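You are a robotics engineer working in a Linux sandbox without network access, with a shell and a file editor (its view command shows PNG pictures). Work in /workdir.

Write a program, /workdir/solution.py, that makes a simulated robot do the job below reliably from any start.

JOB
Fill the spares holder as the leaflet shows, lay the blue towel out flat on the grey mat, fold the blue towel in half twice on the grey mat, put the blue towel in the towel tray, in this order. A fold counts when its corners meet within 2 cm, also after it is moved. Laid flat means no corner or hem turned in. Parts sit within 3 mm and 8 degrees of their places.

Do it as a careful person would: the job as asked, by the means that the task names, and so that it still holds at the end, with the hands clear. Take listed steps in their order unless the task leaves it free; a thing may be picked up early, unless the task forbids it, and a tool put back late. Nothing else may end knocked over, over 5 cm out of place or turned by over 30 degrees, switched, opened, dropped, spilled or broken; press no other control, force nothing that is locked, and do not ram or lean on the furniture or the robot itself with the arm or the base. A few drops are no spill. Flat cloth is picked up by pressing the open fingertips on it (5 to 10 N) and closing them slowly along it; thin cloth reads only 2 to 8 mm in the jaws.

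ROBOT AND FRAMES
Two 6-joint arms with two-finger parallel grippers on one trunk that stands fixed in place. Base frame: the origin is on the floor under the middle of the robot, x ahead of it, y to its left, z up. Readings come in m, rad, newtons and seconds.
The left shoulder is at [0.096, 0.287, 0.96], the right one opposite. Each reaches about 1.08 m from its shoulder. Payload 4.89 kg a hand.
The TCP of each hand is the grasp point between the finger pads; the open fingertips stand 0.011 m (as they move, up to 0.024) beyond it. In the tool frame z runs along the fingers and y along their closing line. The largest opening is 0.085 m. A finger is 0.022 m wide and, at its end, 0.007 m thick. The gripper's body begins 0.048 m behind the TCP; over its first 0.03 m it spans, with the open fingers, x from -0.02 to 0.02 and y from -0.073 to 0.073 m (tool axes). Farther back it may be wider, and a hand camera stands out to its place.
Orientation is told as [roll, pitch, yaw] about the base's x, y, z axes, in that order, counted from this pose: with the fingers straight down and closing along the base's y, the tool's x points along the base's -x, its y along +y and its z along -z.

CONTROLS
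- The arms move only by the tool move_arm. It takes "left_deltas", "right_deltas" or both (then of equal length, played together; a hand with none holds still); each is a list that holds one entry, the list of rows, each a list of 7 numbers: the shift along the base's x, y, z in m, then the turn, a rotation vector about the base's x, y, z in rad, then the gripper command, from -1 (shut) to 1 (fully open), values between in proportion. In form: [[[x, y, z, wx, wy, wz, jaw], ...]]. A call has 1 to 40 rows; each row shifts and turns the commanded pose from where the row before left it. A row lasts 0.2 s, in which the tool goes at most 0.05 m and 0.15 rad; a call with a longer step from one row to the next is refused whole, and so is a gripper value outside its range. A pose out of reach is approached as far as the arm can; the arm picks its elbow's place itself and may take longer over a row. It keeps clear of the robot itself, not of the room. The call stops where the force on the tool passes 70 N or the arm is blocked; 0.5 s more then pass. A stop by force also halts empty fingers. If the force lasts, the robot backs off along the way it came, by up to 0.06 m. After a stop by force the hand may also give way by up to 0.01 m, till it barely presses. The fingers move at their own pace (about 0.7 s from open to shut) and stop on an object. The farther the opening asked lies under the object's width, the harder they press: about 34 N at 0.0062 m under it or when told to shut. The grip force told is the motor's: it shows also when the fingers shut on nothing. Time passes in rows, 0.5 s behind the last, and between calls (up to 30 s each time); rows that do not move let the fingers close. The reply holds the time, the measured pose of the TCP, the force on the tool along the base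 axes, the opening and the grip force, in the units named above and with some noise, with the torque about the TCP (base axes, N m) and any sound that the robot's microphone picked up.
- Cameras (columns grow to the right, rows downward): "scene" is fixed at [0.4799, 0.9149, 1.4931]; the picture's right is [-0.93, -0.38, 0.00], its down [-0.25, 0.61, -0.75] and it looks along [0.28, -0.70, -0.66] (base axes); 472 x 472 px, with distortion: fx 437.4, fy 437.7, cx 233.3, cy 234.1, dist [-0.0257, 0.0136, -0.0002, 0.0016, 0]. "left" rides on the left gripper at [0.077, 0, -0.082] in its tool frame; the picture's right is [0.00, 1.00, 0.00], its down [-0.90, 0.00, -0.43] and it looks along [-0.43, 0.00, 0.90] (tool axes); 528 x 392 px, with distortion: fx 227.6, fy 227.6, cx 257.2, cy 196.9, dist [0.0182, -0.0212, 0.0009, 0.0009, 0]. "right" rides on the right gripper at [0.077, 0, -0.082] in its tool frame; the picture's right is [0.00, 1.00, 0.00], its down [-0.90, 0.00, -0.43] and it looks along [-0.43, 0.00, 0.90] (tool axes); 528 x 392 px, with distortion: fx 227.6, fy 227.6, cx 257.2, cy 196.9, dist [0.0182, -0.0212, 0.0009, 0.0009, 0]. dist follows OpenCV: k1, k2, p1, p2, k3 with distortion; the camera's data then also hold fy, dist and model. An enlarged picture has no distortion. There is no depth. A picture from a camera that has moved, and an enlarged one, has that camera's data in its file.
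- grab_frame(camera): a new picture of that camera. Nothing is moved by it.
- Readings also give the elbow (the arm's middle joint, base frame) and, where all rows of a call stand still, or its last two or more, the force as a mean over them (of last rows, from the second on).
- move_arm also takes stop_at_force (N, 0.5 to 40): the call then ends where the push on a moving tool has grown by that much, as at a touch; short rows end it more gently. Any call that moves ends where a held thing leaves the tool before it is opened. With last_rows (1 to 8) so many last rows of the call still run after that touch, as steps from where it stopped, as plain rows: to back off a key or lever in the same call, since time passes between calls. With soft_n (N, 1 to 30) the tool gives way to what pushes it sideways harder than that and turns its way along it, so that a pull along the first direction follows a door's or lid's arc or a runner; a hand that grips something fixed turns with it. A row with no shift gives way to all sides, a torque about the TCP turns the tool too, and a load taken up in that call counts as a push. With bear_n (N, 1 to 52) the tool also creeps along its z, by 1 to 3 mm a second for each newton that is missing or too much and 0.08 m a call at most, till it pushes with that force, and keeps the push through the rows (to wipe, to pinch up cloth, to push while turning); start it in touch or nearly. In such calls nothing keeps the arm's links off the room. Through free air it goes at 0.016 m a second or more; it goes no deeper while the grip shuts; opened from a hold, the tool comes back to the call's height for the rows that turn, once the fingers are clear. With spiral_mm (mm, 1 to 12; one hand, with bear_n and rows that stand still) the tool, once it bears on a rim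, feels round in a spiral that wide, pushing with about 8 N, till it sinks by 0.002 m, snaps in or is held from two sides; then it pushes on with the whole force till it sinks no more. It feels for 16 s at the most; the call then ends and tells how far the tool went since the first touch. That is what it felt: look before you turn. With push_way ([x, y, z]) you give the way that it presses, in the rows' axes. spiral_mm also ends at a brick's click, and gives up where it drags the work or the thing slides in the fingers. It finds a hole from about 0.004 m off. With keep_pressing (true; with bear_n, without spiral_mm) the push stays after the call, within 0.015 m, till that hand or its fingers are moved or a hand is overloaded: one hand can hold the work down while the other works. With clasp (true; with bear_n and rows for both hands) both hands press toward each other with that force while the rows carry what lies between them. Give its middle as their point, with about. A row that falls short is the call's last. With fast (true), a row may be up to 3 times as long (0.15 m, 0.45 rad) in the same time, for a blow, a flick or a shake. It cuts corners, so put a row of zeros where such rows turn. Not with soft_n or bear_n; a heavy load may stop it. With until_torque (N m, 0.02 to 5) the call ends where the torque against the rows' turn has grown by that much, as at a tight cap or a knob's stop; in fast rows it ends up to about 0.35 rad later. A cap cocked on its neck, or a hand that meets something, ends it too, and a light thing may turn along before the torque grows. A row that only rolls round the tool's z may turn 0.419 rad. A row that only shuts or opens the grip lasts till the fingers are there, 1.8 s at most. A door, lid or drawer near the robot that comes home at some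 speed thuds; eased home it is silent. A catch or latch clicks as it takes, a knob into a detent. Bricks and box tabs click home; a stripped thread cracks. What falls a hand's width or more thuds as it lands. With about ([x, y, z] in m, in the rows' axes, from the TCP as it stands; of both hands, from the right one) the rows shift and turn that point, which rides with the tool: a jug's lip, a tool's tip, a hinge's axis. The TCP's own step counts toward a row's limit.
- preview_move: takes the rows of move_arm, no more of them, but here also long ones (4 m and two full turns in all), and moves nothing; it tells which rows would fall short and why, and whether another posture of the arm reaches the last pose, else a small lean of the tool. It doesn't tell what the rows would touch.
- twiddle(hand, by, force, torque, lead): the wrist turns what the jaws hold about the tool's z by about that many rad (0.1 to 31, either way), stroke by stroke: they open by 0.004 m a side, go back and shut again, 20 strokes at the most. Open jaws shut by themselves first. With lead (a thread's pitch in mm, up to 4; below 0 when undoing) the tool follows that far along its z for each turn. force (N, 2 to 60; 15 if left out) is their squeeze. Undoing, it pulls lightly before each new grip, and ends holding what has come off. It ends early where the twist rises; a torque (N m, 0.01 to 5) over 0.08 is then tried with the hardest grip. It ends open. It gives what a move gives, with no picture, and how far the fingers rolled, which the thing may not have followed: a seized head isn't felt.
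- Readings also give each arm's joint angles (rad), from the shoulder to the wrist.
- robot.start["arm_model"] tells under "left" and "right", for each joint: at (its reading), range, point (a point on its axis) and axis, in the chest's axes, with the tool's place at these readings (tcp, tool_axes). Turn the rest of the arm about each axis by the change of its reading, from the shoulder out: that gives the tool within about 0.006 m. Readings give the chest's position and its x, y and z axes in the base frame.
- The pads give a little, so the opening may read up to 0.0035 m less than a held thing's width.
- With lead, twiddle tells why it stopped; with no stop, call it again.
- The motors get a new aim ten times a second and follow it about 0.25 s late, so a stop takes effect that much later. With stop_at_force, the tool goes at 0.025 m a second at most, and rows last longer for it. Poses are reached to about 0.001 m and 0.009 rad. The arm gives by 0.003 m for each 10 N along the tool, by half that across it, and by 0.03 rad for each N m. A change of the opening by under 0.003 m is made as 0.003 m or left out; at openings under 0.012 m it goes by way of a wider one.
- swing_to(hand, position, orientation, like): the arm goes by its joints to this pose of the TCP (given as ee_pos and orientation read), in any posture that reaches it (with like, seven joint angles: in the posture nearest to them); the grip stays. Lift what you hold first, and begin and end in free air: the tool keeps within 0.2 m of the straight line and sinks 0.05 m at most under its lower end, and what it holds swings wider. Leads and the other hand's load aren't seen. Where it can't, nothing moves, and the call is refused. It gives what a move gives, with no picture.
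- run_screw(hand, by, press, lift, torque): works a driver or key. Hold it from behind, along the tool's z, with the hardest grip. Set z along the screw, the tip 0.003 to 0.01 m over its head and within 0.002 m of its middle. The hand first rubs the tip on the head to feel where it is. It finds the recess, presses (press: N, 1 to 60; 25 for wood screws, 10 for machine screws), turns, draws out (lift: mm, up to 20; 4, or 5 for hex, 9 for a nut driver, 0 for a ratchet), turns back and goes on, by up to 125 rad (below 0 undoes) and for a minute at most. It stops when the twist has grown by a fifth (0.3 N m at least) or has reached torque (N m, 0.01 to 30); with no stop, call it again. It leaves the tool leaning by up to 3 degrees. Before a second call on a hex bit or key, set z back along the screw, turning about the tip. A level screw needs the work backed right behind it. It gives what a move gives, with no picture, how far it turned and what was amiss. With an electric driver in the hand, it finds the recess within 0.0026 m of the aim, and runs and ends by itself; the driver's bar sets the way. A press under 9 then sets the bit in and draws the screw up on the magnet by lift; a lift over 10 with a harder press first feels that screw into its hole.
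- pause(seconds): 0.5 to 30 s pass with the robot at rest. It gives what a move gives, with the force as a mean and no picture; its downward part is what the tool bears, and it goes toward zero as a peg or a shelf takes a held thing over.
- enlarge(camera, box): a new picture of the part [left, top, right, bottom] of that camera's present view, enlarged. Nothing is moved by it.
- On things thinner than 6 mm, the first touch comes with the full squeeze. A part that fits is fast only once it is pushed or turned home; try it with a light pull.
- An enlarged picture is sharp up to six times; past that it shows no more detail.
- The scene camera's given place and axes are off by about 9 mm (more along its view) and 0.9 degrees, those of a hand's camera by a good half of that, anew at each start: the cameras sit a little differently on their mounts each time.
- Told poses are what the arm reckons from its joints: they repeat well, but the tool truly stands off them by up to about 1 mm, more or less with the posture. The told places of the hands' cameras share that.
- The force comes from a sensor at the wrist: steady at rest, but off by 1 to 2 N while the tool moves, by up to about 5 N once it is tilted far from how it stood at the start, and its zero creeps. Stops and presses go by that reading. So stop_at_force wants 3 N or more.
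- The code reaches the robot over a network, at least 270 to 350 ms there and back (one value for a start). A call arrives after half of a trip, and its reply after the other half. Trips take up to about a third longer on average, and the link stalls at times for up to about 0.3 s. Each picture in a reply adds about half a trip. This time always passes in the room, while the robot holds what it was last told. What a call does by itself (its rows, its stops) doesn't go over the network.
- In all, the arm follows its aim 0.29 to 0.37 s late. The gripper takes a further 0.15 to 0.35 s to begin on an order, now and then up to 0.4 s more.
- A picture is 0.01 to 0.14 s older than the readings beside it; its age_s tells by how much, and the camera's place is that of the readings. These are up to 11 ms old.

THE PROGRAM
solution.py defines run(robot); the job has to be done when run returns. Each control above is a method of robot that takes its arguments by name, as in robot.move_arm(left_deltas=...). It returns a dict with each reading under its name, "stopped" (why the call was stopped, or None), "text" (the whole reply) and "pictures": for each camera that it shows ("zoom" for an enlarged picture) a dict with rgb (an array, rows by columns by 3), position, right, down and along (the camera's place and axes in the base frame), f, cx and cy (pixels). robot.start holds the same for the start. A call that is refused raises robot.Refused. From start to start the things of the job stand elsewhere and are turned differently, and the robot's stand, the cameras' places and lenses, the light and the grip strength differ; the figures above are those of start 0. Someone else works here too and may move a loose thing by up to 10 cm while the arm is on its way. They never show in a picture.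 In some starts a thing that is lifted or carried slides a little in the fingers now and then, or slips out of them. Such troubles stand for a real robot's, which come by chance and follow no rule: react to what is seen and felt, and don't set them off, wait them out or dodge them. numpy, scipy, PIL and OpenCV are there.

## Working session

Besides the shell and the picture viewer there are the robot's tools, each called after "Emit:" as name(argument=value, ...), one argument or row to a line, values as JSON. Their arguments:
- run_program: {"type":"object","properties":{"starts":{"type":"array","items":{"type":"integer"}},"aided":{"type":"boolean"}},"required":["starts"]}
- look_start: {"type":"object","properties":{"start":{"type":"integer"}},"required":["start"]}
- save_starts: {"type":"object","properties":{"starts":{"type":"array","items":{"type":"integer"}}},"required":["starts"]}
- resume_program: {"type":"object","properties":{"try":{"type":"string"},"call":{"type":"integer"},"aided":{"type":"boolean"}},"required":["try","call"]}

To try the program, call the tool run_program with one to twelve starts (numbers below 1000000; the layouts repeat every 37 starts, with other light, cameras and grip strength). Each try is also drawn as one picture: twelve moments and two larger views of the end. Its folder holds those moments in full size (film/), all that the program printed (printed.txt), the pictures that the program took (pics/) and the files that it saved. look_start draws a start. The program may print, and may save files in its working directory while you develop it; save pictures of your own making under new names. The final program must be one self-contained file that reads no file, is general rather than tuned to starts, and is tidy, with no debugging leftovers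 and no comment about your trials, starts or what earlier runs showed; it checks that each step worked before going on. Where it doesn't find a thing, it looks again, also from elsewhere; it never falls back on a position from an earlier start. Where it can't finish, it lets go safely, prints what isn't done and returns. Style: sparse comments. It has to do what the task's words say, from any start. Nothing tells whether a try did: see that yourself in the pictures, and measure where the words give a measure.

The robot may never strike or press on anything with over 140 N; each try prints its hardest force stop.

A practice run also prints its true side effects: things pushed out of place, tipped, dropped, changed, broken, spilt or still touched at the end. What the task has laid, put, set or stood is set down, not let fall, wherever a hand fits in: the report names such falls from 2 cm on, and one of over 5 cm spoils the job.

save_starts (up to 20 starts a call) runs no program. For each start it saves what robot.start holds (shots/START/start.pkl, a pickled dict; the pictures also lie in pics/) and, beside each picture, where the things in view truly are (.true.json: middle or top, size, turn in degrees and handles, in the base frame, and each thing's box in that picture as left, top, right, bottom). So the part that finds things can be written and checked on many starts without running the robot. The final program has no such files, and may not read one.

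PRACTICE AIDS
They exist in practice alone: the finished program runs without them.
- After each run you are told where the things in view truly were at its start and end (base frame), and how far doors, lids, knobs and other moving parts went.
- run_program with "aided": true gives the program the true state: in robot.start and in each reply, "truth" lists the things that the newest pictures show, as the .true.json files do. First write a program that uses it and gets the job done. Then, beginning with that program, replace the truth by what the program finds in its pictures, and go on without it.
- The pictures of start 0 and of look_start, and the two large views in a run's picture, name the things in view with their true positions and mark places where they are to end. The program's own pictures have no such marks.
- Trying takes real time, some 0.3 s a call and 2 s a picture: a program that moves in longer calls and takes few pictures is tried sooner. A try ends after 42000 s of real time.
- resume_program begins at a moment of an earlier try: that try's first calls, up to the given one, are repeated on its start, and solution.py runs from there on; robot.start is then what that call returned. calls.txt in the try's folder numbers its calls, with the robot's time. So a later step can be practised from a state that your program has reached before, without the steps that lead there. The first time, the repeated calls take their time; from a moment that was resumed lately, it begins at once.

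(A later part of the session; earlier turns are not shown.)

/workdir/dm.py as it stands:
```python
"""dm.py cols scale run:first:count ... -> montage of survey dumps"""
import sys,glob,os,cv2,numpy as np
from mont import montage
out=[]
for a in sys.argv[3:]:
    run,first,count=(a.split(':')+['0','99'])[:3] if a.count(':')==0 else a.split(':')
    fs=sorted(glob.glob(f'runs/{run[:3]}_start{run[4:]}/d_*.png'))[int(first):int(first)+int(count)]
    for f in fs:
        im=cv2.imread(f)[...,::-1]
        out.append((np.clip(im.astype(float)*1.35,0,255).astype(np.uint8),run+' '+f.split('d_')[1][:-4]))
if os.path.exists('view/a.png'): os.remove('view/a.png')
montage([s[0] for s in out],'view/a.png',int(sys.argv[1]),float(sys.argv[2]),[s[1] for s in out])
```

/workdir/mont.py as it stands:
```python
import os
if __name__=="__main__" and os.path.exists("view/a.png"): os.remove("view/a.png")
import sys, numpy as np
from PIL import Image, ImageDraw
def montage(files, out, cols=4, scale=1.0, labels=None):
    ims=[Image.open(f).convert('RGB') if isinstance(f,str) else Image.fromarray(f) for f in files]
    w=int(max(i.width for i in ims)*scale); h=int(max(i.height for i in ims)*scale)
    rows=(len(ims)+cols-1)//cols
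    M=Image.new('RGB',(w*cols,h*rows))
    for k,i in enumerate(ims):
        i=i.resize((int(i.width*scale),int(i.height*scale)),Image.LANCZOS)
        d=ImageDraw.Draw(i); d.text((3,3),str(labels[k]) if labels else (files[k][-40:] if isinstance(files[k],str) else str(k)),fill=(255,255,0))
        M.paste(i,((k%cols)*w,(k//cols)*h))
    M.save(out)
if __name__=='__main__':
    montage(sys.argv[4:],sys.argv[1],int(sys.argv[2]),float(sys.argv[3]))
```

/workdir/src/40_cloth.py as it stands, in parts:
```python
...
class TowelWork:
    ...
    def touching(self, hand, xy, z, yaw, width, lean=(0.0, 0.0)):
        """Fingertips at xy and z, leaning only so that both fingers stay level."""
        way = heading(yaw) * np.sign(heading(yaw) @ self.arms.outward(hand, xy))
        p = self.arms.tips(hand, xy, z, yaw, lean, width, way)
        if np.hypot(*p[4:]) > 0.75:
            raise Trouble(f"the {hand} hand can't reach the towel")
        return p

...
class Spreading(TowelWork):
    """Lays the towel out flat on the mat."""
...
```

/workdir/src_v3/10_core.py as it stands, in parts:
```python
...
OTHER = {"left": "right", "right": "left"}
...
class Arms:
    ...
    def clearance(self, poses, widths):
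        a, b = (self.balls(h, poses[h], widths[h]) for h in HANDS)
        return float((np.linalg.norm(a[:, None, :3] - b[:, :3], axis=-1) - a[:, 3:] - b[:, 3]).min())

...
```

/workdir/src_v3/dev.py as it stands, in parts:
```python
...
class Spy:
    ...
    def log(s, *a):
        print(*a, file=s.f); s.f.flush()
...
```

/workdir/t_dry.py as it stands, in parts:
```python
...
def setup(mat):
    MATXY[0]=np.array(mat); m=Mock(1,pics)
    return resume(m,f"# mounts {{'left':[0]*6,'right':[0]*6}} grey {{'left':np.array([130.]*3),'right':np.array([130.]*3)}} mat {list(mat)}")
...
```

Emit:
run_program(
  starts=[1,2,3,4,5,6,7,16,17,18,20,21],
  aided=true,
)

```text
start 1: the program ran to its end; ended at 281 s after 139 calls; force stops 0; side effects: none; picture: runs/025_start1/film.png
truly, at the start (base frame, m): wide torch cup middle [0.852, 0.4, 0.764], turned 67.0 degrees; wide torch cup middle [0.722, 0.393, 0.764], turned 57.0 degrees; gas lens middle [0.736, 0.456, 0.762], turned 146.0 degrees; gas lens middle [0.787, 0.414, 0.762], turned -144.0 degrees; gas lens middle [0.733, 0.592, 0.762], turned -129.0 degrees; small torch cup middle [0.798, 0.487, 0.763], turned -155.0 degrees; small torch cup middle [0.705, 0.335, 0.763], turned -107.0 degrees; small torch cup middle [0.808, 0.338, 0.763], turned -169.0 degrees; torch back cap middle [0.764, 0.343, 0.761], turned 23.0 degrees; torch back cap middle [0.684, 0.545, 0.761], turned 102.0 degrees; blue towel middle [0.762, -0.237, 0.755], its own corners [[0.732, -0.249, 0.741], [0.699, -0.292, 0.762], [0.716, -0.276, 0.753], [0.849, -0.139, 0.741]], 28% lying open; grey mat top [0.871, 0.1, 0.744], turned -90.0 degrees; towel tray top [1.021, -0.245, 0.744], turned -90.0 degrees
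truly, at the end (base frame, m): wide torch cup middle [0.852, 0.4, 0.764], turned 67.0 degrees; wide torch cup middle [0.722, 0.393, 0.764], turned 57.0 degrees; gas lens middle [0.736, 0.456, 0.762], turned 146.0 degrees; gas lens middle [0.787, 0.414, 0.762], turned -144.0 degrees; gas lens middle [0.733, 0.592, 0.762], turned -129.0 degrees; small torch cup middle [0.798, 0.487, 0.763], turned -155.0 degrees; small torch cup middle [0.705, 0.335, 0.763], turned -107.0 degrees; small torch cup middle [0.808, 0.338, 0.763], turned -169.0 degrees; torch back cap middle [0.764, 0.343, 0.761], turned 23.0 degrees; torch back cap middle [0.684, 0.545, 0.761], turned 102.0 degrees; blue towel middle [0.894, 0.117, 0.745], its own corners [[0.759, 0.27, 0.745], [1.022, 0.265, 0.745], [1.032, -0.037, 0.745], [0.759, -0.038, 0.752]], 100% lying open; grey mat top [0.871, 0.1, 0.744], turned -90.0 degrees; towel tray top [1.021, -0.245, 0.744], turned -90.0 degrees

start 2: the program ran to its end; ended at 270 s after 129 calls; force stops 0; side effects: none; picture: runs/025_start2/film.png
truly, at the start (base frame, m): wide torch cup middle [0.691, 0.378, 0.764], turned 5.0 degrees; wide torch cup middle [0.74, 0.31, 0.764], turned 121.0 degrees; gas lens middle [0.687, 0.176, 0.762], turned -89.0 degrees; gas lens middle [0.745, 0.41, 0.762], turned 42.0 degrees; gas lens middle [0.811, 0.25, 0.762], turned -147.0 degrees; small torch cup middle [0.686, 0.48, 0.763], turned 91.0 degrees; small torch cup middle [0.704, 0.261, 0.763], turned 88.0 degrees; small torch cup middle [0.786, 0.367, 0.763], turned -111.0 degrees; torch back cap middle [0.65, 0.194, 0.761], turned -32.0 degrees; torch back cap middle [0.757, 0.25, 0.761], turned -45.0 degrees; blue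 towel middle [0.702, -0.398, 0.757], its own corners [[0.681, -0.404, 0.741], [0.647, -0.457, 0.762], [0.685, -0.388, 0.776], [0.777, -0.312, 0.741]], 26% lying open; grey mat top [0.821, -0.05, 0.744], turned -90.0 degrees; towel tray top [0.973, -0.377, 0.744], turned -89.0 degrees; towel tray middle [0.973, -0.377, 0.755], turned -89.0 degrees
truly, at the end (base frame, m): wide torch cup middle [0.691, 0.378, 0.764], turned 5.0 degrees; wide torch cup middle [0.74, 0.31, 0.764], turned 121.0 degrees; gas lens middle [0.687, 0.176, 0.762], turned -89.0 degrees; gas lens middle [0.745, 0.41, 0.762], turned 42.0 degrees; gas lens middle [0.811, 0.25, 0.762], turned -147.0 degrees; small torch cup middle [0.686, 0.48, 0.763], turned 91.0 degrees; small torch cup middle [0.704, 0.261, 0.763], turned 88.0 degrees; small torch cup middle [0.786, 0.367, 0.763], turned -111.0 degrees; torch back cap middle [0.65, 0.194, 0.761], turned -32.0 degrees; torch back cap middle [0.757, 0.25, 0.761], turned -45.0 degrees; blue towel middle [0.819, -0.052, 0.747], its own corners [[0.705, 0.112, 0.748], [0.956, 0.046, 0.749], [0.956, -0.202, 0.746], [0.684, -0.196, 0.759]], 89% lying open; grey mat top [0.821, -0.05, 0.744], turned -90.0 degrees; towel tray top [0.973, -0.377, 0.744], turned -89.0 degrees

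start 3: the program ran to its end; ended at 203 s after 97 calls; force stops 0; side effects: none; picture: runs/025_start3/film.png
truly, at the start (base frame, m): wide torch cup middle [0.662, 0.274, 0.764], turned -68.0 degrees; wide torch cup middle [0.731, 0.523, 0.764], turned 66.0 degrees; gas lens middle [0.725, 0.305, 0.762], turned 122.0 degrees; gas lens middle [0.61, 0.211, 0.762], turned -109.0 degrees; gas lens middle [0.658, 0.331, 0.762], turned 57.0 degrees; small torch cup middle [0.649, 0.453, 0.763], turned 165.0 degrees; small torch cup middle [0.769, 0.317, 0.763], turned -27.0 degrees; small torch cup middle [0.716, 0.444, 0.763], turned -19.0 degrees; torch back cap middle [0.707, 0.401, 0.761], turned -24.0 degrees; torch back cap middle [0.749, 0.372, 0.761], turned 107.0 degrees; blue towel middle [0.718, -0.394, 0.757], its own corners [[0.696, -0.399, 0.741], [0.7, -0.478, 0.745], [0.681, -0.431, 0.778], [0.807, -0.306, 0.741]], 28% lying open; grey mat top [0.821, 0.0, 0.744], turned -90.0 degrees; towel tray top [0.971, -0.345, 0.744], turned -90.0 degrees
truly, at the end (base frame, m): wide torch cup middle [0.662, 0.274, 0.764], turned -68.0 degrees; wide torch cup middle [0.731, 0.523, 0.764], turned 66.0 degrees; gas lens middle [0.725, 0.305, 0.762], turned 122.0 degrees; gas lens middle [0.61, 0.211, 0.762], turned -109.0 degrees; gas lens middle [0.658, 0.331, 0.762], turned 57.0 degrees; small torch cup middle [0.649, 0.453, 0.763], turned 165.0 degrees; small torch cup middle [0.769, 0.317, 0.763], turned -27.0 degrees; small torch cup middle [0.716, 0.444, 0.763], turned -19.0 degrees; torch back cap middle [0.707, 0.401, 0.761], turned -24.0 degrees; torch back cap middle [0.749, 0.372, 0.761], turned 107.0 degrees;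 blue towel middle [0.755, -0.018, 0.748], its own corners [[0.883, -0.064, 0.745], [0.894, 0.119, 0.745], [0.596, 0.095, 0.754], [0.61, -0.095, 0.741]], 76% lying open; grey mat top [0.821, 0.0, 0.744], turned -90.0 degrees; towel tray top [0.971, -0.345, 0.744], turned -90.0 degrees

start 4: the program ran to its end; ended at 391 s after 172 calls; force stops 0; side effects: none; picture: runs/025_start4/film.png
truly, at the start (base frame, m): wide torch cup middle [0.666, 0.243, 0.764], turned 11.0 degrees; wide torch cup middle [0.87, 0.546, 0.764], turned 82.0 degrees; gas lens middle [0.678, 0.339, 0.762], turned -170.0 degrees; gas lens middle [0.681, 0.422, 0.762], turned -151.0 degrees; gas lens middle [0.725, 0.438, 0.762], turned 9.0 degrees; small torch cup middle [0.653, 0.298, 0.763], turned 95.0 degrees; small torch cup middle [0.714, 0.496, 0.763], turned 55.0 degrees; small torch cup middle [0.658, 0.498, 0.763], turned -164.0 degrees; torch back cap middle [0.777, 0.415, 0.761], turned -69.0 degrees; torch back cap middle [0.811, 0.258, 0.761], turned 119.0 degrees; blue towel middle [0.748, -0.35, 0.76], its own corners [[0.714, -0.356, 0.741], [0.72, -0.44, 0.763], [0.685, -0.37, 0.773], [0.824, -0.25, 0.741]], 24% lying open; grey mat top [0.821, 0.0, 0.744], turned -90.0 degrees
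truly, at the end (base frame, m): wide torch cup middle [0.666, 0.243, 0.764], turned 11.0 degrees; wide torch cup middle [0.87, 0.546, 0.764], turned 82.0 degrees; gas lens middle [0.678, 0.339, 0.762], turned -170.0 degrees; gas lens middle [0.681, 0.422, 0.762], turned -151.0 degrees; gas lens middle [0.725, 0.438, 0.762], turned 9.0 degrees; small torch cup middle [0.653, 0.298, 0.763], turned 95.0 degrees; small torch cup middle [0.714, 0.496, 0.763], turned 55.0 degrees; small torch cup middle [0.658, 0.498, 0.763], turned -164.0 degrees; torch back cap middle [0.777, 0.415, 0.761], turned -69.0 degrees; torch back cap middle [0.811, 0.258, 0.761], turned 119.0 degrees; blue towel middle [0.821, -0.014, 0.746], its own corners [[0.981, 0.123, 0.745], [0.971, -0.151, 0.759], [0.665, -0.151, 0.745], [0.672, 0.116, 0.745]], 98% lying open; grey mat top [0.821, 0.0, 0.744], turned -90.0 degrees; towel tray top [0.971, -0.345, 0.744], turned -90.0 degrees; towel tray middle [0.971, -0.345, 0.755], turned -90.0 degrees; leaflet middle [1.153, 0.293, 0.873], turned -83.0 degrees; safety goggles middle [1.196, -0.46, 0.777], turned -78.0 degrees

start 5: the program ran to its end; ended at 271 s after 130 calls; force stops 0; side effects: none; picture: runs/025_start5/film.png
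truly, at the start (base frame, m): wide torch cup middle [0.688, 0.378, 0.764], turned -140.0 degrees; wide torch cup middle [0.77, 0.372, 0.764], turned -141.0 degrees; gas lens middle [0.695, 0.294, 0.762], turned -126.0 degrees; gas lens middle [0.76, 0.29, 0.762], turned 47.0 degrees; gas lens middle [0.643, 0.293, 0.762], turned -179.0 degrees; small torch cup middle [0.713, 0.425, 0.763], turned -87.0 degrees; small torch cup middle [0.88, 0.569, 0.763], turned -69.0 degrees; small torch cup middle [0.681, 0.492, 0.763], turned 134.0 degrees; torch back cap middle [0.73, 0.52, 0.761], turned 12.0 degrees; torch back cap middle [0.774, 0.54, 0.761], turned 45.0 degrees; blue towel middle [0.727, -0.348, 0.756], its own corners [[0.704, -0.353, 0.741], [0.71, -0.423, 0.752], [0.696, -0.379, 0.766], [0.826, -0.274, 0.741]], 29% lying open; grey mat top [0.821, 0.05, 0.744], turned -90.0 degrees; towel tray top [0.971, -0.295, 0.744], turned -90.0 degrees
truly, at the end (base frame, m): wide torch cup middle [0.688, 0.378, 0.764], turned -140.0 degrees; wide torch cup middle [0.77, 0.372, 0.764], turned -141.0 degrees; gas lens middle [0.695, 0.294, 0.762], turned -126.0 degrees; gas lens middle [0.76, 0.29, 0.762], turned 47.0 degrees; gas lens middle [0.643, 0.293, 0.762], turned -179.0 degrees; small torch cup middle [0.713, 0.425, 0.763], turned -87.0 degrees; small torch cup middle [0.88, 0.569, 0.763], turned -69.0 degrees; small torch cup middle [0.681, 0.492, 0.763], turned 134.0 degrees; torch back cap middle [0.73, 0.52, 0.761], turned 12.0 degrees; torch back cap middle [0.774, 0.54, 0.761], turned 45.0 degrees; blue towel middle [0.819, 0.037, 0.745], its own corners [[0.682, 0.191, 0.745], [0.956, 0.197, 0.746], [0.96, -0.117, 0.745], [0.688, -0.122,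 0.748]], 100% lying open; grey mat top [0.821, 0.05, 0.744], turned -90.0 degrees; towel tray top [0.971, -0.295, 0.744], turned -90.0 degrees

start 6: the program ran to its end; ended at 299 s after 143 calls; force stops 0; side effects: none; picture: runs/025_start6/film.png
truly, at the start (base frame, m): wide torch cup middle [0.788, 0.308, 0.764], turned 91.0 degrees; wide torch cup middle [0.718, 0.379, 0.764], turned -155.0 degrees; gas lens middle [0.709, 0.324, 0.762], turned -46.0 degrees; gas lens middle [0.745, 0.456, 0.762], turned 60.0 degrees; gas lens middle [0.653, 0.358, 0.762], turned -138.0 degrees; small torch cup middle [0.661, 0.484, 0.763], turned 116.0 degrees; small torch cup middle [0.91, 0.536, 0.763], turned -67.0 degrees; small torch cup middle [0.744, 0.508, 0.763], turned -62.0 degrees; torch back cap middle [0.765, 0.417, 0.761], turned 82.0 degrees; torch back cap middle [0.828, 0.262, 0.761], turned -165.0 degrees; blue towel middle [0.714, -0.3, 0.757], its own corners [[0.696, -0.297, 0.741], [0.65, -0.346, 0.762], [0.658, -0.325, 0.76], [0.816, -0.24, 0.741]], 24% lying open; grey mat top [0.821, 0.05, 0.744], turned -90.0 degrees; towel tray top [0.971, -0.295, 0.744], turned -90.0 degrees
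truly, at the end (base frame, m): wide torch cup middle [0.788, 0.308, 0.764], turned 91.0 degrees; wide torch cup middle [0.718, 0.379, 0.764], turned -155.0 degrees; gas lens middle [0.709, 0.324, 0.762], turned -46.0 degrees; gas lens middle [0.745, 0.456, 0.762], turned 60.0 degrees; gas lens middle [0.653, 0.358, 0.762], turned -138.0 degrees; small torch cup middle [0.661, 0.484, 0.763], turned 116.0 degrees; small torch cup middle [0.91, 0.536, 0.763], turned -67.0 degrees; small torch cup middle [0.744, 0.508, 0.763], turned -62.0 degrees; torch back cap middle [0.765, 0.417, 0.761], turned 82.0 degrees; torch back cap middle [0.828, 0.262, 0.761], turned -165.0 degrees; blue towel middle [0.86, 0.085, 0.746], its own corners [[0.729, 0.244, 0.745], [0.987, 0.225, 0.745], [0.995, -0.069, 0.745], [0.722, -0.068, 0.76]], 96% lying open; grey mat top [0.821, 0.05, 0.744], turned -90.0 degrees; towel tray top [0.971, -0.295, 0.744], turned -90.0 degrees

start 7: the program ran to its end; ended at 196 s after 97 calls; force stops 0; side effects: none; picture: runs/025_start7/film.png
truly, at the start (base frame, m): wide torch cup middle [0.728, 0.294, 0.764], turned -89.0 degrees; wide torch cup middle [0.806, 0.317, 0.764], turned 99.0 degrees; gas lens middle [0.72, 0.523, 0.762], turned 103.0 degrees; gas lens middle [0.751, 0.427, 0.762], turned 38.0 degrees; gas lens middle [0.669, 0.302, 0.762], turned -34.0 degrees; small torch cup middle [0.951, 0.441, 0.763], turned 65.0 degrees; small torch cup middle [0.791, 0.407, 0.763], turned 179.0 degrees; small torch cup middle [0.675, 0.231, 0.763], turned -108.0 degrees; torch back cap middle [0.7, 0.479, 0.761], turned 96.0 degrees; torch back cap middle [0.729, 0.368, 0.761], turned 124.0 degrees; blue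 towel middle [0.71, -0.327, 0.757], its own corners [[0.69, -0.336, 0.741], [0.649, -0.386, 0.767], [0.698, -0.313, 0.778], [0.795, -0.24, 0.741]], 27% lying open; grey mat top [0.821, 0.0, 0.744], turned -90.0 degrees; towel tray top [0.971, -0.345, 0.744], turned -90.0 degrees
truly, at the end (base frame, m): wide torch cup middle [0.728, 0.294, 0.764], turned -89.0 degrees; wide torch cup middle [0.806, 0.317, 0.764], turned 99.0 degrees; gas lens middle [0.72, 0.523, 0.762], turned 103.0 degrees; gas lens middle [0.751, 0.427, 0.762], turned 38.0 degrees; gas lens middle [0.669, 0.302, 0.762], turned -34.0 degrees; small torch cup middle [0.951, 0.441, 0.763], turned 65.0 degrees; small torch cup middle [0.791, 0.407, 0.763], turned 179.0 degrees; small torch cup middle [0.675, 0.231, 0.763], turned -108.0 degrees; torch back cap middle [0.7, 0.479, 0.761], turned 96.0 degrees; torch back cap middle [0.729, 0.368, 0.761], turned 124.0 degrees; blue towel middle [0.71, -0.045, 0.752], its own corners [[0.669, -0.119, 0.761], [0.823, -0.058, 0.748], [0.64, 0.112, 0.762], [0.625, -0.1, 0.745]], 44% lying open; grey mat top [0.821, 0.0, 0.744], turned -90.0 degrees; towel tray top [0.971, -0.345, 0.744], turned -90.0 degrees

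start 16: the program ran to its end; ended at 244 s after 119 calls; force stops 0; side effects: none; picture: runs/025_start16/film.png
truly, at the start (base frame, m): wide torch cup middle [0.781, 0.445, 0.764], turned 85.0 degrees; wide torch cup middle [0.684, 0.306, 0.764], turned -172.0 degrees; gas lens middle [0.778, 0.565, 0.762], turned -39.0 degrees; gas lens middle [0.756, 0.318, 0.762], turned -107.0 degrees; gas lens middle [0.727, 0.424, 0.762], turned 158.0 degrees; small torch cup middle [0.683, 0.577, 0.763], turned -47.0 degrees; small torch cup middle [0.728, 0.547, 0.763], turned 83.0 degrees; small torch cup middle [0.716, 0.47, 0.763], turned -118.0 degrees; torch back cap middle [0.662, 0.393, 0.761], turned -68.0 degrees; torch back cap middle [0.8, 0.28, 0.761], turned 42.0 degrees; blue towel middle [0.72, -0.303, 0.758], its own corners [[0.692, -0.312, 0.741], [0.662, -0.36, 0.76], [0.663, -0.338, 0.76], [0.816, -0.223, 0.741]], 25% lying open; grey mat top [0.821, 0.05, 0.744], turned -90.0 degrees; towel tray top [0.973, -0.299, 0.744], turned -90.0 degrees
truly, at the end (base frame, m): wide torch cup middle [0.781, 0.445, 0.764], turned 85.0 degrees; wide torch cup middle [0.684, 0.306, 0.764], turned -172.0 degrees; gas lens middle [0.778, 0.565, 0.762], turned -39.0 degrees; gas lens middle [0.756, 0.318, 0.762], turned -107.0 degrees; gas lens middle [0.727, 0.424, 0.762], turned 158.0 degrees; small torch cup middle [0.683, 0.577, 0.763], turned -47.0 degrees; small torch cup middle [0.728, 0.547, 0.763], turned 83.0 degrees; small torch cup middle [0.716, 0.47, 0.763], turned -118.0 degrees; torch back cap middle [0.662, 0.393, 0.761], turned -68.0 degrees; torch back cap middle [0.8, 0.28, 0.761], turned 42.0 degrees; blue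 towel middle [0.816, 0.043, 0.746], its own corners [[0.682, 0.195, 0.748], [0.957, 0.189, 0.748], [0.961, -0.084, 0.748], [0.691, -0.115, 0.755]], 93% lying open; grey mat top [0.821, 0.05, 0.744], turned -90.0 degrees; towel tray top [0.973, -0.299, 0.744], turned -90.0 degrees

start 17: the program ran to its end; ended at 227 s after 110 calls; force stops 0; side effects: none; picture: runs/025_start17/film.png
truly, at the start (base frame, m): wide torch cup middle [0.688, 0.443, 0.764], turned 124.0 degrees; wide torch cup middle [0.783, 0.268, 0.764], turned 78.0 degrees; gas lens middle [0.834, 0.564, 0.762], turned -132.0 degrees; gas lens middle [0.761, 0.474, 0.762], turned -177.0 degrees; gas lens middle [0.724, 0.327, 0.762], turned -40.0 degrees; small torch cup middle [0.722, 0.56, 0.763], turned 130.0 degrees; small torch cup middle [0.665, 0.297, 0.763], turned -129.0 degrees; small torch cup middle [0.639, 0.443, 0.763], turned -148.0 degrees; torch back cap middle [0.639, 0.347, 0.761], turned -104.0 degrees; torch back cap middle [0.673, 0.395, 0.761], turned 0.0 degrees; blue towel middle [0.747, -0.308, 0.756], its own corners [[0.726, -0.312, 0.741], [0.7, -0.376, 0.767], [0.698, -0.328, 0.767], [0.833, -0.218, 0.741]], 27% lying open; grey mat top [0.821, 0.05, 0.744], turned -90.0 degrees; towel tray top [0.971, -0.295, 0.744], turned -90.0 degrees
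truly, at the end (base frame, m): wide torch cup middle [0.688, 0.443, 0.764], turned 124.0 degrees; wide torch cup middle [0.783, 0.268, 0.764], turned 78.0 degrees; gas lens middle [0.834, 0.564, 0.762], turned -132.0 degrees; gas lens middle [0.761, 0.474, 0.762], turned -177.0 degrees; gas lens middle [0.724, 0.327, 0.762], turned -40.0 degrees; small torch cup middle [0.722, 0.56, 0.763], turned 130.0 degrees; small torch cup middle [0.665, 0.297, 0.763], turned -129.0 degrees; small torch cup middle [0.639, 0.443, 0.763], turned -148.0 degrees; torch back cap middle [0.639, 0.347, 0.761], turned -104.0 degrees; torch back cap middle [0.673, 0.395, 0.761], turned 0.0 degrees; blue towel middle [0.852, 0.061, 0.747], its own corners [[0.734, 0.121, 0.749], [0.974, 0.211, 0.745], [0.983, -0.092, 0.745], [0.715, -0.077, 0.764]], 84% lying open; grey mat top [0.821, 0.05, 0.744], turned -90.0 degrees; towel tray top [0.971, -0.295, 0.744], turned -90.0 degrees

start 18: the program ran to its end; ended at 242 s after 120 calls; force stops 0; side effects: none; picture: runs/025_start18/film.png
truly, at the start (base frame, m): wide torch cup middle [0.674, 0.485, 0.764], turned -145.0 degrees; wide torch cup middle [0.606, 0.321, 0.764], turned 147.0 degrees; gas lens middle [0.686, 0.344, 0.762], turned 23.0 degrees; gas lens middle [0.777, 0.201, 0.762], turned -25.0 degrees; gas lens middle [0.656, 0.191, 0.762], turned -104.0 degrees; small torch cup middle [0.753, 0.288, 0.763], turned 136.0 degrees; small torch cup middle [0.703, 0.407, 0.763], turned 109.0 degrees; small torch cup middle [0.808, 0.278, 0.763], turned -111.0 degrees; torch back cap middle [0.699, 0.297, 0.761], turned -118.0 degrees; torch back cap middle [0.718, 0.191, 0.761], turned 96.0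 degrees; blue towel middle [0.716, -0.389, 0.756], its own corners [[0.699, -0.394, 0.741], [0.661, -0.448, 0.758], [0.662, -0.453, 0.757], [0.831, -0.321, 0.741]], 29% lying open; grey mat top [0.821, -0.05, 0.744], turned -90.0 degrees; towel tray top [0.973, -0.394, 0.744], turned -90.0 degrees
truly, at the end (base frame, m): wide torch cup middle [0.674, 0.485, 0.764], turned -145.0 degrees; wide torch cup middle [0.606, 0.321, 0.764], turned 147.0 degrees; gas lens middle [0.686, 0.344, 0.762], turned 23.0 degrees; gas lens middle [0.777, 0.201, 0.762], turned -25.0 degrees; gas lens middle [0.656, 0.191, 0.762], turned -104.0 degrees; small torch cup middle [0.753, 0.288, 0.763], turned 136.0 degrees; small torch cup middle [0.703, 0.407, 0.763], turned 109.0 degrees; small torch cup middle [0.808, 0.278, 0.763], turned -111.0 degrees; torch back cap middle [0.699, 0.297, 0.761], turned -118.0 degrees; torch back cap middle [0.718, 0.191, 0.761], turned 96.0 degrees; blue towel middle [0.818, -0.052, 0.746], its own corners [[0.686, 0.103, 0.748], [0.954, 0.099, 0.748], [0.96, -0.201, 0.746], [0.69, -0.21, 0.76]], 97% lying open; grey mat top [0.821, -0.05, 0.744], turned -90.0 degrees; towel tray top [0.973, -0.394, 0.744], turned -90.0 degrees

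start 20: the program ran to its end; ended at 287 s after 143 calls; force stops 0; side effects: none; picture: runs/025_start20/film.png
truly, at the start (base frame, m): wide torch cup middle [0.638, 0.366, 0.764], turned 152.0 degrees; wide torch cup middle [0.703, 0.414, 0.764], turned -145.0 degrees; gas lens middle [0.704, 0.285, 0.762], turned 129.0 degrees; gas lens middle [0.777, 0.282, 0.762], turned -64.0 degrees; gas lens middle [0.677, 0.468, 0.762], turned 13.0 degrees; small torch cup middle [0.736, 0.325, 0.763], turned -91.0 degrees; small torch cup middle [0.785, 0.361, 0.763], turned -48.0 degrees; small torch cup middle [0.754, 0.491, 0.763], turned 143.0 degrees; torch back cap middle [0.705, 0.359, 0.761], turned 96.0 degrees; torch back cap middle [0.759, 0.552, 0.761], turned -43.0 degrees; blue towel middle [0.743, -0.352, 0.759], its own corners [[0.726, -0.353, 0.741], [0.707, -0.419, 0.766], [0.794, -0.369, 0.798], [0.827, -0.269, 0.741]], 28% lying open; grey mat top [0.821, 0.0, 0.744], turned -90.0 degrees; towel tray top [0.971, -0.345, 0.744], turned -90.0 degrees
truly, at the end (base frame, m): wide torch cup middle [0.638, 0.366, 0.764], turned 152.0 degrees; wide torch cup middle [0.703, 0.414, 0.764], turned -145.0 degrees; gas lens middle [0.704, 0.285, 0.762], turned 129.0 degrees; gas lens middle [0.777, 0.282, 0.762], turned -64.0 degrees; gas lens middle [0.677, 0.468, 0.762], turned 13.0 degrees; small torch cup middle [0.736, 0.325, 0.763], turned -91.0 degrees; small torch cup middle [0.785, 0.361, 0.763], turned -48.0 degrees; small torch cup middle [0.754, 0.491, 0.763], turned 143.0 degrees; torch back cap middle [0.705, 0.359, 0.761], turned 96.0 degrees; torch back cap middle [0.759, 0.552, 0.761], turned -43.0 degrees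; blue towel middle [0.854, 0.025, 0.747], its own corners [[0.741, 0.145, 0.745], [0.949, 0.14, 0.746], [0.974, -0.141, 0.745], [0.708, -0.109, 0.745]], 92% lying open; grey mat top [0.821, 0.0, 0.744], turned -90.0 degrees; towel tray top [0.971, -0.345, 0.744], turned -90.0 degrees

start 21: the program ran to its end; ended at 234 s after 118 calls; force stops 0; side effects: none; picture: runs/025_start21/film.png
truly, at the start (base frame, m): wide torch cup middle [0.748, 0.244, 0.764], turned 128.0 degrees; wide torch cup middle [0.799, 0.507, 0.764], turned 34.0 degrees; gas lens middle [0.79, 0.398, 0.762], turned -19.0 degrees; gas lens middle [0.877, 0.536, 0.762], turned -142.0 degrees; gas lens middle [0.735, 0.381, 0.762], turned 97.0 degrees; small torch cup middle [0.812, 0.242, 0.763], turned -137.0 degrees; small torch cup middle [0.75, 0.422, 0.763], turned 81.0 degrees; small torch cup middle [0.834, 0.438, 0.763], turned 99.0 degrees; torch back cap middle [0.752, 0.309, 0.761], turned 174.0 degrees; torch back cap middle [0.69, 0.282, 0.761], turned 100.0 degrees; blue towel middle [0.748, -0.36, 0.758], its own corners [[0.73, -0.368, 0.741], [0.701, -0.421, 0.761], [0.704, -0.413, 0.761], [0.822, -0.277, 0.741]], 24% lying open; grey mat top [0.871, 0.0, 0.744], turned -90.0 degrees; towel tray top [1.021, -0.345, 0.744], turned -90.0 degrees
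truly, at the end (base frame, m): wide torch cup middle [0.748, 0.244, 0.764], turned 128.0 degrees; wide torch cup middle [0.799, 0.507, 0.764], turned 34.0 degrees; gas lens middle [0.79, 0.398, 0.762], turned -19.0 degrees; gas lens middle [0.877, 0.536, 0.762], turned -142.0 degrees; gas lens middle [0.735, 0.381, 0.762], turned 97.0 degrees; small torch cup middle [0.812, 0.242, 0.763], turned -137.0 degrees; small torch cup middle [0.75, 0.422, 0.763], turned 81.0 degrees; small torch cup middle [0.834, 0.438, 0.763], turned 99.0 degrees; torch back cap middle [0.752, 0.309, 0.761], turned 174.0 degrees; torch back cap middle [0.69, 0.282, 0.761], turned 100.0 degrees; blue towel middle [0.881, 0.001, 0.745], its own corners [[0.757, 0.165, 0.75], [1.023, 0.144, 0.745], [1.012, -0.162, 0.745], [0.739, -0.148, 0.753]], 99% lying open; grey mat top [0.871, 0.0, 0.744], turned -90.0 degrees; towel tray top [1.021, -0.345, 0.744], turned -90.0 degrees
```

```bash
cd /workdir; cat > sm.sh <<'EOF'
#!/bin/bash
# sm.sh RUN [pattern]: compact notes per start
P=${2:-'survey.*\||corner|trouble|length|share 0.[6-9]|result'}
for d in $(ls -d runs/$1_start* | sort -V); do echo "== ${d##*start}"; grep -h '^#' $d/log.txt | grep -E "$P" | sed -E 's/^# //; s/survey/S/; s/share //; s/^corner //; s/ mid .*//; s/length [0-9]+/L/; s/true //; s/truth/t/; s/short /s/; s/cut /c/; s/ side /,/; s/ z /z/; s/left/l/; s/right/r/; s/ first//; s/ ironed/I/' | cut -c1-150 | awk '/^(L|[0-9]+ [lr])/{printf "%s; ",$0; n=1; next}{if(n)print ""; n=0; print}END{if(n)print ""}'; done
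EOF
chmod +x sm.sh; ./sm.sh 025
```

```text
== 1
L 0.3632; 
S 79 0.930 t 0.93 | -3/11 z19 | 27/68 z9 | 22/25 z24 | 2/2 z2 [315 260 290 263] skew 14
82 r s22 c32 in 2,1z24; 88 rI s-32 c7 in -0,2z8; 91 l s-20 c5 in -2,0z-3; 
S 93 0.998 t 0.99 | -2/11 z20 | 5/4 z-3 | 5/3 z8 | 1/2 z2 [313 274 314 273] skew 9
S 113 0.998 t 1.0 | 8/18 z1 | 4/1 z1 | 3/2 z8 | 6/1 z1 [312 273 312 272] skew -1
116 r s1 c7 in -1,1z8; 119 r s4 c5 in -3,0z1; 122 l s9 c14 in 10,-5z1; 128 lI s-18 c15 in 6,-4z1; 134 lI s-27 c14 in 8,-3z1; 137 l s1 c5 in -1,-0z1; 
S 139 0.994 t 1.0 | 3/12 z1 | 3/1 z1 | 4/4 z8 | 5/1 z1 [313 270 310 270] skew 2
== 2
L 0.3632; 
S 66 0.848 t 0.83 | 5/25 z1 | 2/53 z2 | 26/50 z20 | 0/3 z8 [301 196 319 270] skew 34
69 r s29 c21 in 21,11z20; 75 rI s-6 c7 in 0,7z15; 78 l s14 c18 in 56,-8z2; 84 lI s-1 c7 in 49,5z2; 
S 86 0.915 t 0.9 | 8/27 z1 | -0/49 z2 | 7/10 z11 | 1/5 z9 [306 203 323 279] skew 42
S 103 0.905 t 0.89 | -15/12 z5 | 4/2 z4 | 8/6 z15 | 12/11 z2 [258 271 315 284] skew -32
106 r s6 c7 in -0,6z15; 109 r s10 c6 in 0,-1z2; 115 rI s9 c6 in 0,-1z2; 121 rI s9 c6 in 0,-1z2; 124 l s0 c6 in 12,-12z5; 127 l s2 c7 in -0,0z4; 
S 129 0.907 t 0.89 | -14/13 z5 | 4/2 z4 | 7/5 z15 | 10/10 z2 [258 271 314 284] skew -31
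== 3
L 0.345; 
S 68 0.701 t 0.68
71 r s-19 c21 in 3,25z13; 77 rI s-36 c8 in 21,19z-3; 80 l s13 c20 in 27,-14z25; 86 lI s-34 c5 in 0,-6z10; 
S 88 0.776 t 0.75
trouble the hands would get in each other's way
S 97 0.769 t 0.76
== 4
L 0.3163; 
S 47 0.607 t 0.57
L 0.3724; 
trouble the towel slipped from the l hand
L 0.2942; L 0.3336; 
S 141 0.933 t 0.91 | 6/8 z3 | 5/62 z14 | 5/4 z-1 | 1/16 z26 [269 242 275 320] skew 71
144 r s5 c8 in -1,0z-1; 147 l s3 c17 in 51,-32z14; 153 lI s-10 c11 in 50,-25z11; 
S 155 0.952 t 0.92 | 6/8 z3 | -0/56 z11 | 6/5 z-1 | 1/17 z26 [270 246 280 321] skew 62
== 5
L 0.358; 
S 67 0.799 t 0.79
70 r s27 c32 in -2,-1z20; 76 rI s-22 c7 in -1,2z4; 79 l s31 c33 in 68,-5z14; 85 lI s20 c7 in 73,-15z7; 91 lI s13 c9 in 65,3z5; 
S 93 0.866 t 0.86 | -3/9 z6 | -5/60 z5 | 6/5 z4 | 2/2 z1 [295 186 298 276] skew 50
S 116 1.003 t 1.0 | 1/5 z2 | 5/2 z1 | 5/3 z4 | 6/2 z1 [316 271 318 273] skew -2
119 r s4 c6 in -1,2z4; 122 r s2 c5 in -1,-0z1; 125 l s-2 c5 in -1,0z2; 128 l s3 c7 in -0,1z1; 
S 130 1.001 t 1.0 | 2/4 z2 | 4/2 z1 | 5/3 z4 | 6/2 z1 [315 271 317 273] skew -1
== 6
L 0.3538; 
S 69 0.802 t 0.8 | 3/26 z1 | -1/44 z3 | 6/40 z10 | 3/3 z1 [292 195 312 236] skew 2
72 r s5 c11 in 34,8z10; 78 rI s-5 c5 in 21,-13z3; 81 l s2 c6 in 41,20z4; 
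S 83 0.805 t 0.8 | 3/25 z1 | -1/46 z4 | -2/19 z3 | 3/3 z1 [292 193 315 236] skew 5
S 105 0.952 t 0.95 | -4/11 z1 | 2/3 z1 | 23/22 z27 | 6/2 z1 [279 261 314 274] skew -32
108 r s24 c32 in -2,0z27; 114 rI s-11 c6 in 1,5z16; 117 r s5 c5 in -2,-0z1; 120 l s4 c17 in 2,-17z2; 126 lI s-37 c18 in 2,-19z5; 132 lI s-74 c9 in -4,-5z1; 135 l s44 c6 in -39,32z1; 141 lI s-3 c7 in -1,0z1; 
S 143 0.980 t 0.96 | 12/13 z1 | 4/6 z1 | 9/5 z16 | 6/3 z1 [301 276 314 275] skew -2
== 7
L 0.3522; 
S 70 0.741 t 0.74
73 r s-9 c10 in 18,2z27; 76 l s12 c15 in 26,-0z23; 82 lI s-18 c4 in 2,1z15; 
S 84 0.805 t 0.81 | 4/3 z4 | 4/4 z15 | -10/25 z24 | -1/38 z1 [218 307 233 290] skew 5
trouble the hands would get in each other's way
== 16
L 0.3531; 
S 72 0.824 t 0.82 | 2/24 z1 | -2/44 z3 | 20/45 z20 | 3/2 z1 [299 202 309 261] skew 12
75 r s22 c12 in 22,14z20; 81 rI s-18 c7 in 1,4z12; 84 l s-29 c8 in -1,-3z-2; 
S 86 0.949 t 0.95 | -2/25 z1 | 4/5 z-2 | 10/9 z12 | 3/3 z1 [305 248 314 281] skew 2
S 105 0.930 t 0.93 | -9/22 z4 | 2/2 z4 | 8/7 z11 | -16/14 z4 [265 255 317 274] skew 18
108 r s7 c7 in -0,3z11; 111 r s-11 c9 in -1,7z4; 114 l s-11 c7 in -0,2z4; 117 l s2 c7 in -0,-1z4; 
S 119 0.931 t 0.93 | -9/23 z4 | 1/2 z4 | 8/7 z11 | -17/14 z4 [265 254 316 273] skew 19
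== 17
L 0.3514; 
S 64 0.716 t 0.7
67 r s25 c19 in 29,11z8; 73 rI s-8 c9 in 2,2z18; 76 l s7 c18 in 69,42z2; 82 lI s-0 c21 in 69,43z2; 88 lI s-1 c38 in 67,59z2; 
S 90 0.768 t 0.76
S 110 0.848 t 0.84 | -4/31 z1 | 5/53 z5 | 6/5 z20 | 8/2 z1 [276 264 254 270] skew 6
== 18
L 0.3501; 
S 71 0.826 t 0.82 | 4/26 z1 | 1/45 z3 | 28/61 z10 | 2/3 z1 [293 197 319 267] skew 19
74 r s30 c19 in 31,11z10; 80 rI s-9 c7 in 2,2z17; 83 l s-31 c7 in -0,-3z3; 
S 85 0.967 t 0.96 | 8/24 z1 | 1/2 z3 | 6/6 z17 | 3/3 z1 [300 252 316 275] skew -1
S 106 0.979 t 0.97 | 0/15 z4 | 0/3 z4 | 6/5 z16 | 3/5 z2 [312 256 313 270] skew 2
109 r s3 c8 in 1,2z16; 112 r s0 c6 in -2,-1z2; 115 l s-3 c7 in 0,5z4; 118 l s-0 c7 in -1,-1z4; 
S 120 0.979 t 0.97 | -0/15 z4 | 1/2 z4 | 6/5 z16 | 4/5 z2 [311 256 314 270] skew 1
== 20
L 0.349; 
S 69 0.810 t 0.81 | -1/31 z1 | 1/50 z14 | 37/39 z19 | 2/3 z1 [272 175 322 283] skew -4
72 r s38 c36 in 0,1z19; 78 rI s-20 c10 in -0,6z11; 81 l s-12 c9 in -3,-11z-3; 
S 83 0.936 t 0.92 | -6/25 z1 | 2/14 z-3 | 13/11 z11 | 2/3 z1 [304 217 316 277] skew -9
S 105 0.946 t 0.94 | 11/41 z1 | -2/7 z1 | 13/11 z10 | 3/3 z1 [310 255 295 277] skew 14
108 r s12 c9 in -1,7z10; 114 rI s4 c14 in -1,3z1; 120 rI s0 c15 in 1,4z1; 123 r s4 c6 in -2,-0z1; 126 l s20 c8 in 21,-4z1; 132 lI s16 c10 in 25,1z1; 138 lI s-15 c13 in 33,0z2; 141 l s-3 c7 in 19,-17z1; 
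S 143 0.934 t 0.92 | -5/41 z2 | -2/23 z1 | 10/10 z1 | 4/2 z1 [289 250 287 272] skew 5
== 21
L 0.3544; 
S 68 0.851 t 0.85 | 5/39 z1 | -2/41 z3 | 35/32 z21 | 6/2 z1 [301 182 320 287] skew 15
71 r s35 c20 in -3,11z21; 77 rI s7 c6 in -2,2z7; 80 l s-31 c7 in -0,-2z4; 
S 82 0.945 t 0.94 | 3/39 z1 | 5/4 z4 | 8/5 z7 | 6/2 z1 [305 243 313 281] skew -20
S 104 0.988 t 0.99 | 7/11 z1 | -0/2 z6 | 6/2 z9 | 4/2 z1 [315 260 314 273] skew -1
107 r s4 c7 in -2,3z9; 110 r s1 c5 in -2,-1z1; 113 l s2 c6 in -1,1z1; 116 l s0 c7 in -1,0z6; 
S 118 0.991 t 0.99 | 6/11 z1 | -0/2 z6 | 5/2 z9 | 4/1 z1 [315 259 313 274] skew -3
```

```bash
cd /workdir && python3 dm.py 7 0.52 025_2:2:5 025_3:2:2 025_6:-5:5 025_7:2:2 025_16:2:5 025_7:4:2 025_17:2:5 025_18:-4:2 025_20:-5:5 025_18:-2:2 2>&1 | tail -1; sed -i 's/\[int(first):int(first)+int(count)\]/[int(first):][:int(count)]/' dm.py; python3 dm.py 7 0.52 025_2:2:5 025_3:2:2 025_6:-5:5 025_7:2:2 025_16:2:5 025_7:4:2 025_17:2:5 025_18:-4:2 025_20:-5:5 025_18:-2:2
```

```text
(no output)
```

View /workdir/view/a.png

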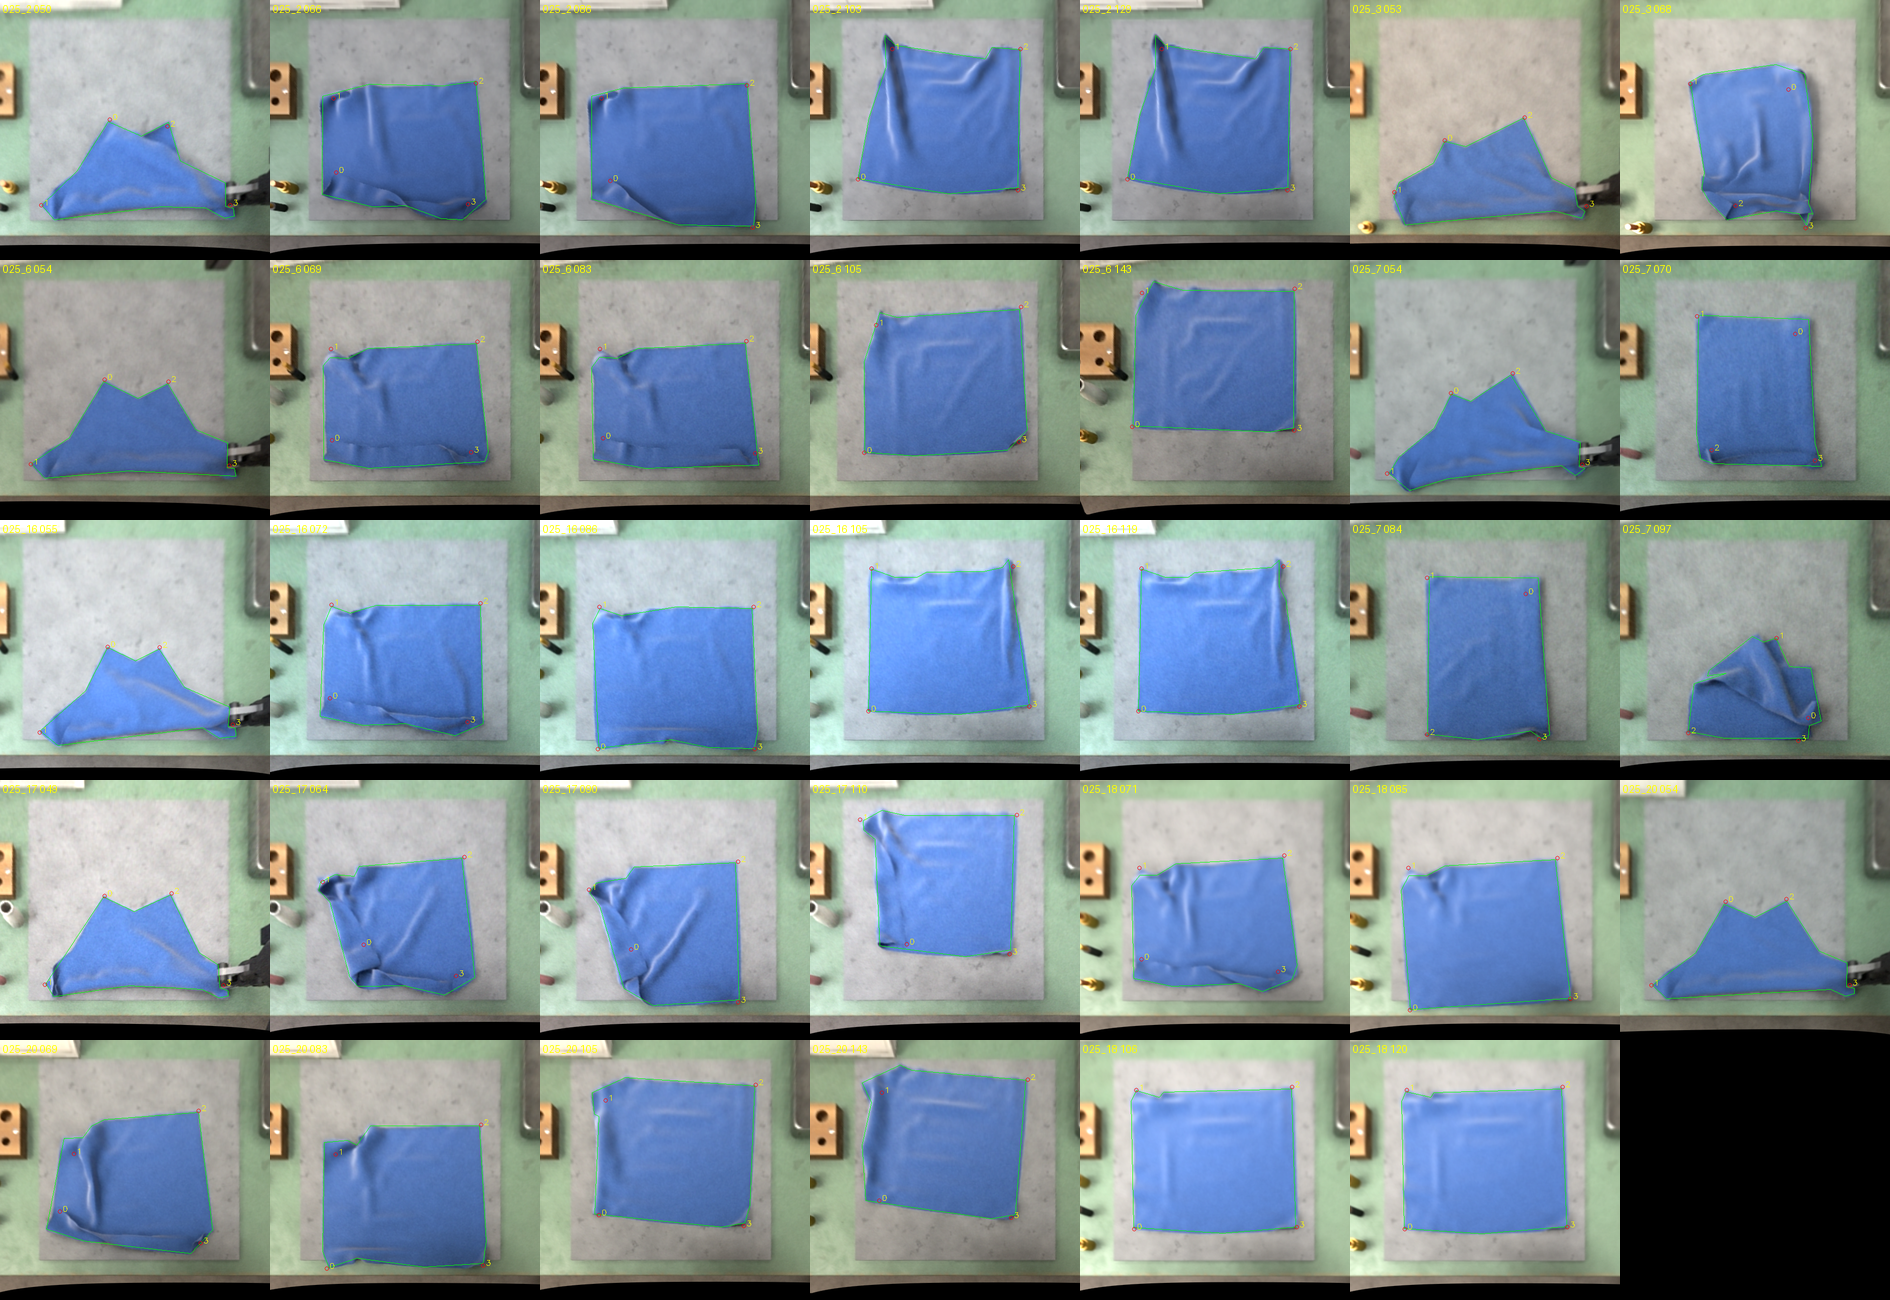

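```bash
cd /workdir; cat > t_cross.py <<'EOF'
from t_dry import *
A,B=setup((0.871,0)); S=Spreading(A,B)
for xn in (0.66,0.71):
 for span in (0.186,0.224):
  for y0 in (-0.04,0,0.04):
   out=[]
   for far,yaws in (('left',(-1,-1)),('left',(-1,1)),('right',(1,1)),('right',(1,-1))):
    near=OTHER[far]
    try:
        a=S.touching(far,np.array([xn+span,y0]),0.744,yaws[0]*np.pi/2,0.046); b=S.touching(near,np.array([xn,y0]),0.744,yaws[1]*np.pi/2,0.046)
        out.append((far[0],yaws[1],round(A.clearance({far:a,near:b},{far:0.046,near:0.046}),3),round(float(np.hypot(*a[4:])),2)))
    except Trouble: out.append(None)
   print(xn,span,y0,out)
EOF
python3 t_cross.py
```

```text
0.66 0.186 -0.04 [('l', -1, -0.011, 0.02), ('l', 1, -0.011, 0.02), ('r', 1, -0.015, 0.0), ('r', -1, -0.015, 0.0)]
0.66 0.186 0 [('l', -1, -0.014, 0.0), ('l', 1, -0.014, 0.0), ('r', 1, -0.014, 0.0), ('r', -1, -0.014, 0.0)]
0.66 0.186 0.04 [('l', -1, -0.015, 0.0), ('l', 1, -0.015, 0.0), ('r', 1, -0.011, 0.02), ('r', -1, -0.011, 0.02)]
0.66 0.224 -0.04 [('l', -1, 0.051, 0.3), ('l', 1, 0.051, 0.3), ('r', 1, 0.023, 0.0), ('r', -1, 0.023, 0.0)]
0.66 0.224 0 [('l', -1, 0.033, 0.16), ('l', 1, 0.033, 0.16), ('r', 1, 0.033, 0.16), ('r', -1, 0.033, 0.16)]
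0.66 0.224 0.04 [('l', -1, 0.023, 0.0), ('l', 1, 0.023, 0.0), ('r', 1, 0.051, 0.3), ('r', -1, 0.051, 0.3)]
0.71 0.186 -0.04 [('l', -1, 0.038, 0.4), ('l', 1, 0.038, 0.4), ('r', 1, -0.01, 0.1), ('r', -1, -0.01, 0.1)]
0.71 0.186 0 [('l', -1, 0.012, 0.26), ('l', 1, 0.012, 0.26), ('r', 1, 0.012, 0.26), ('r', -1, 0.012, 0.26)]
0.71 0.186 0.04 [('l', -1, -0.01, 0.1), ('l', 1, -0.01, 0.1), ('r', 1, 0.038, 0.4), ('r', -1, 0.038, 0.4)]
0.71 0.224 -0.04 [None, None, ('r', 1, 0.074, 0.52), ('r', -1, 0.074, 0.52)]
0.71 0.224 0 [('l', -1, 0.089, 0.7), ('l', 1, 0.096, 0.7), ('r', 1, 0.089, 0.7), ('r', -1, 0.096, 0.7)]
0.71 0.224 0.04 [('l', -1, 0.074, 0.52), ('l', 1, 0.074, 0.52), None, None]
```

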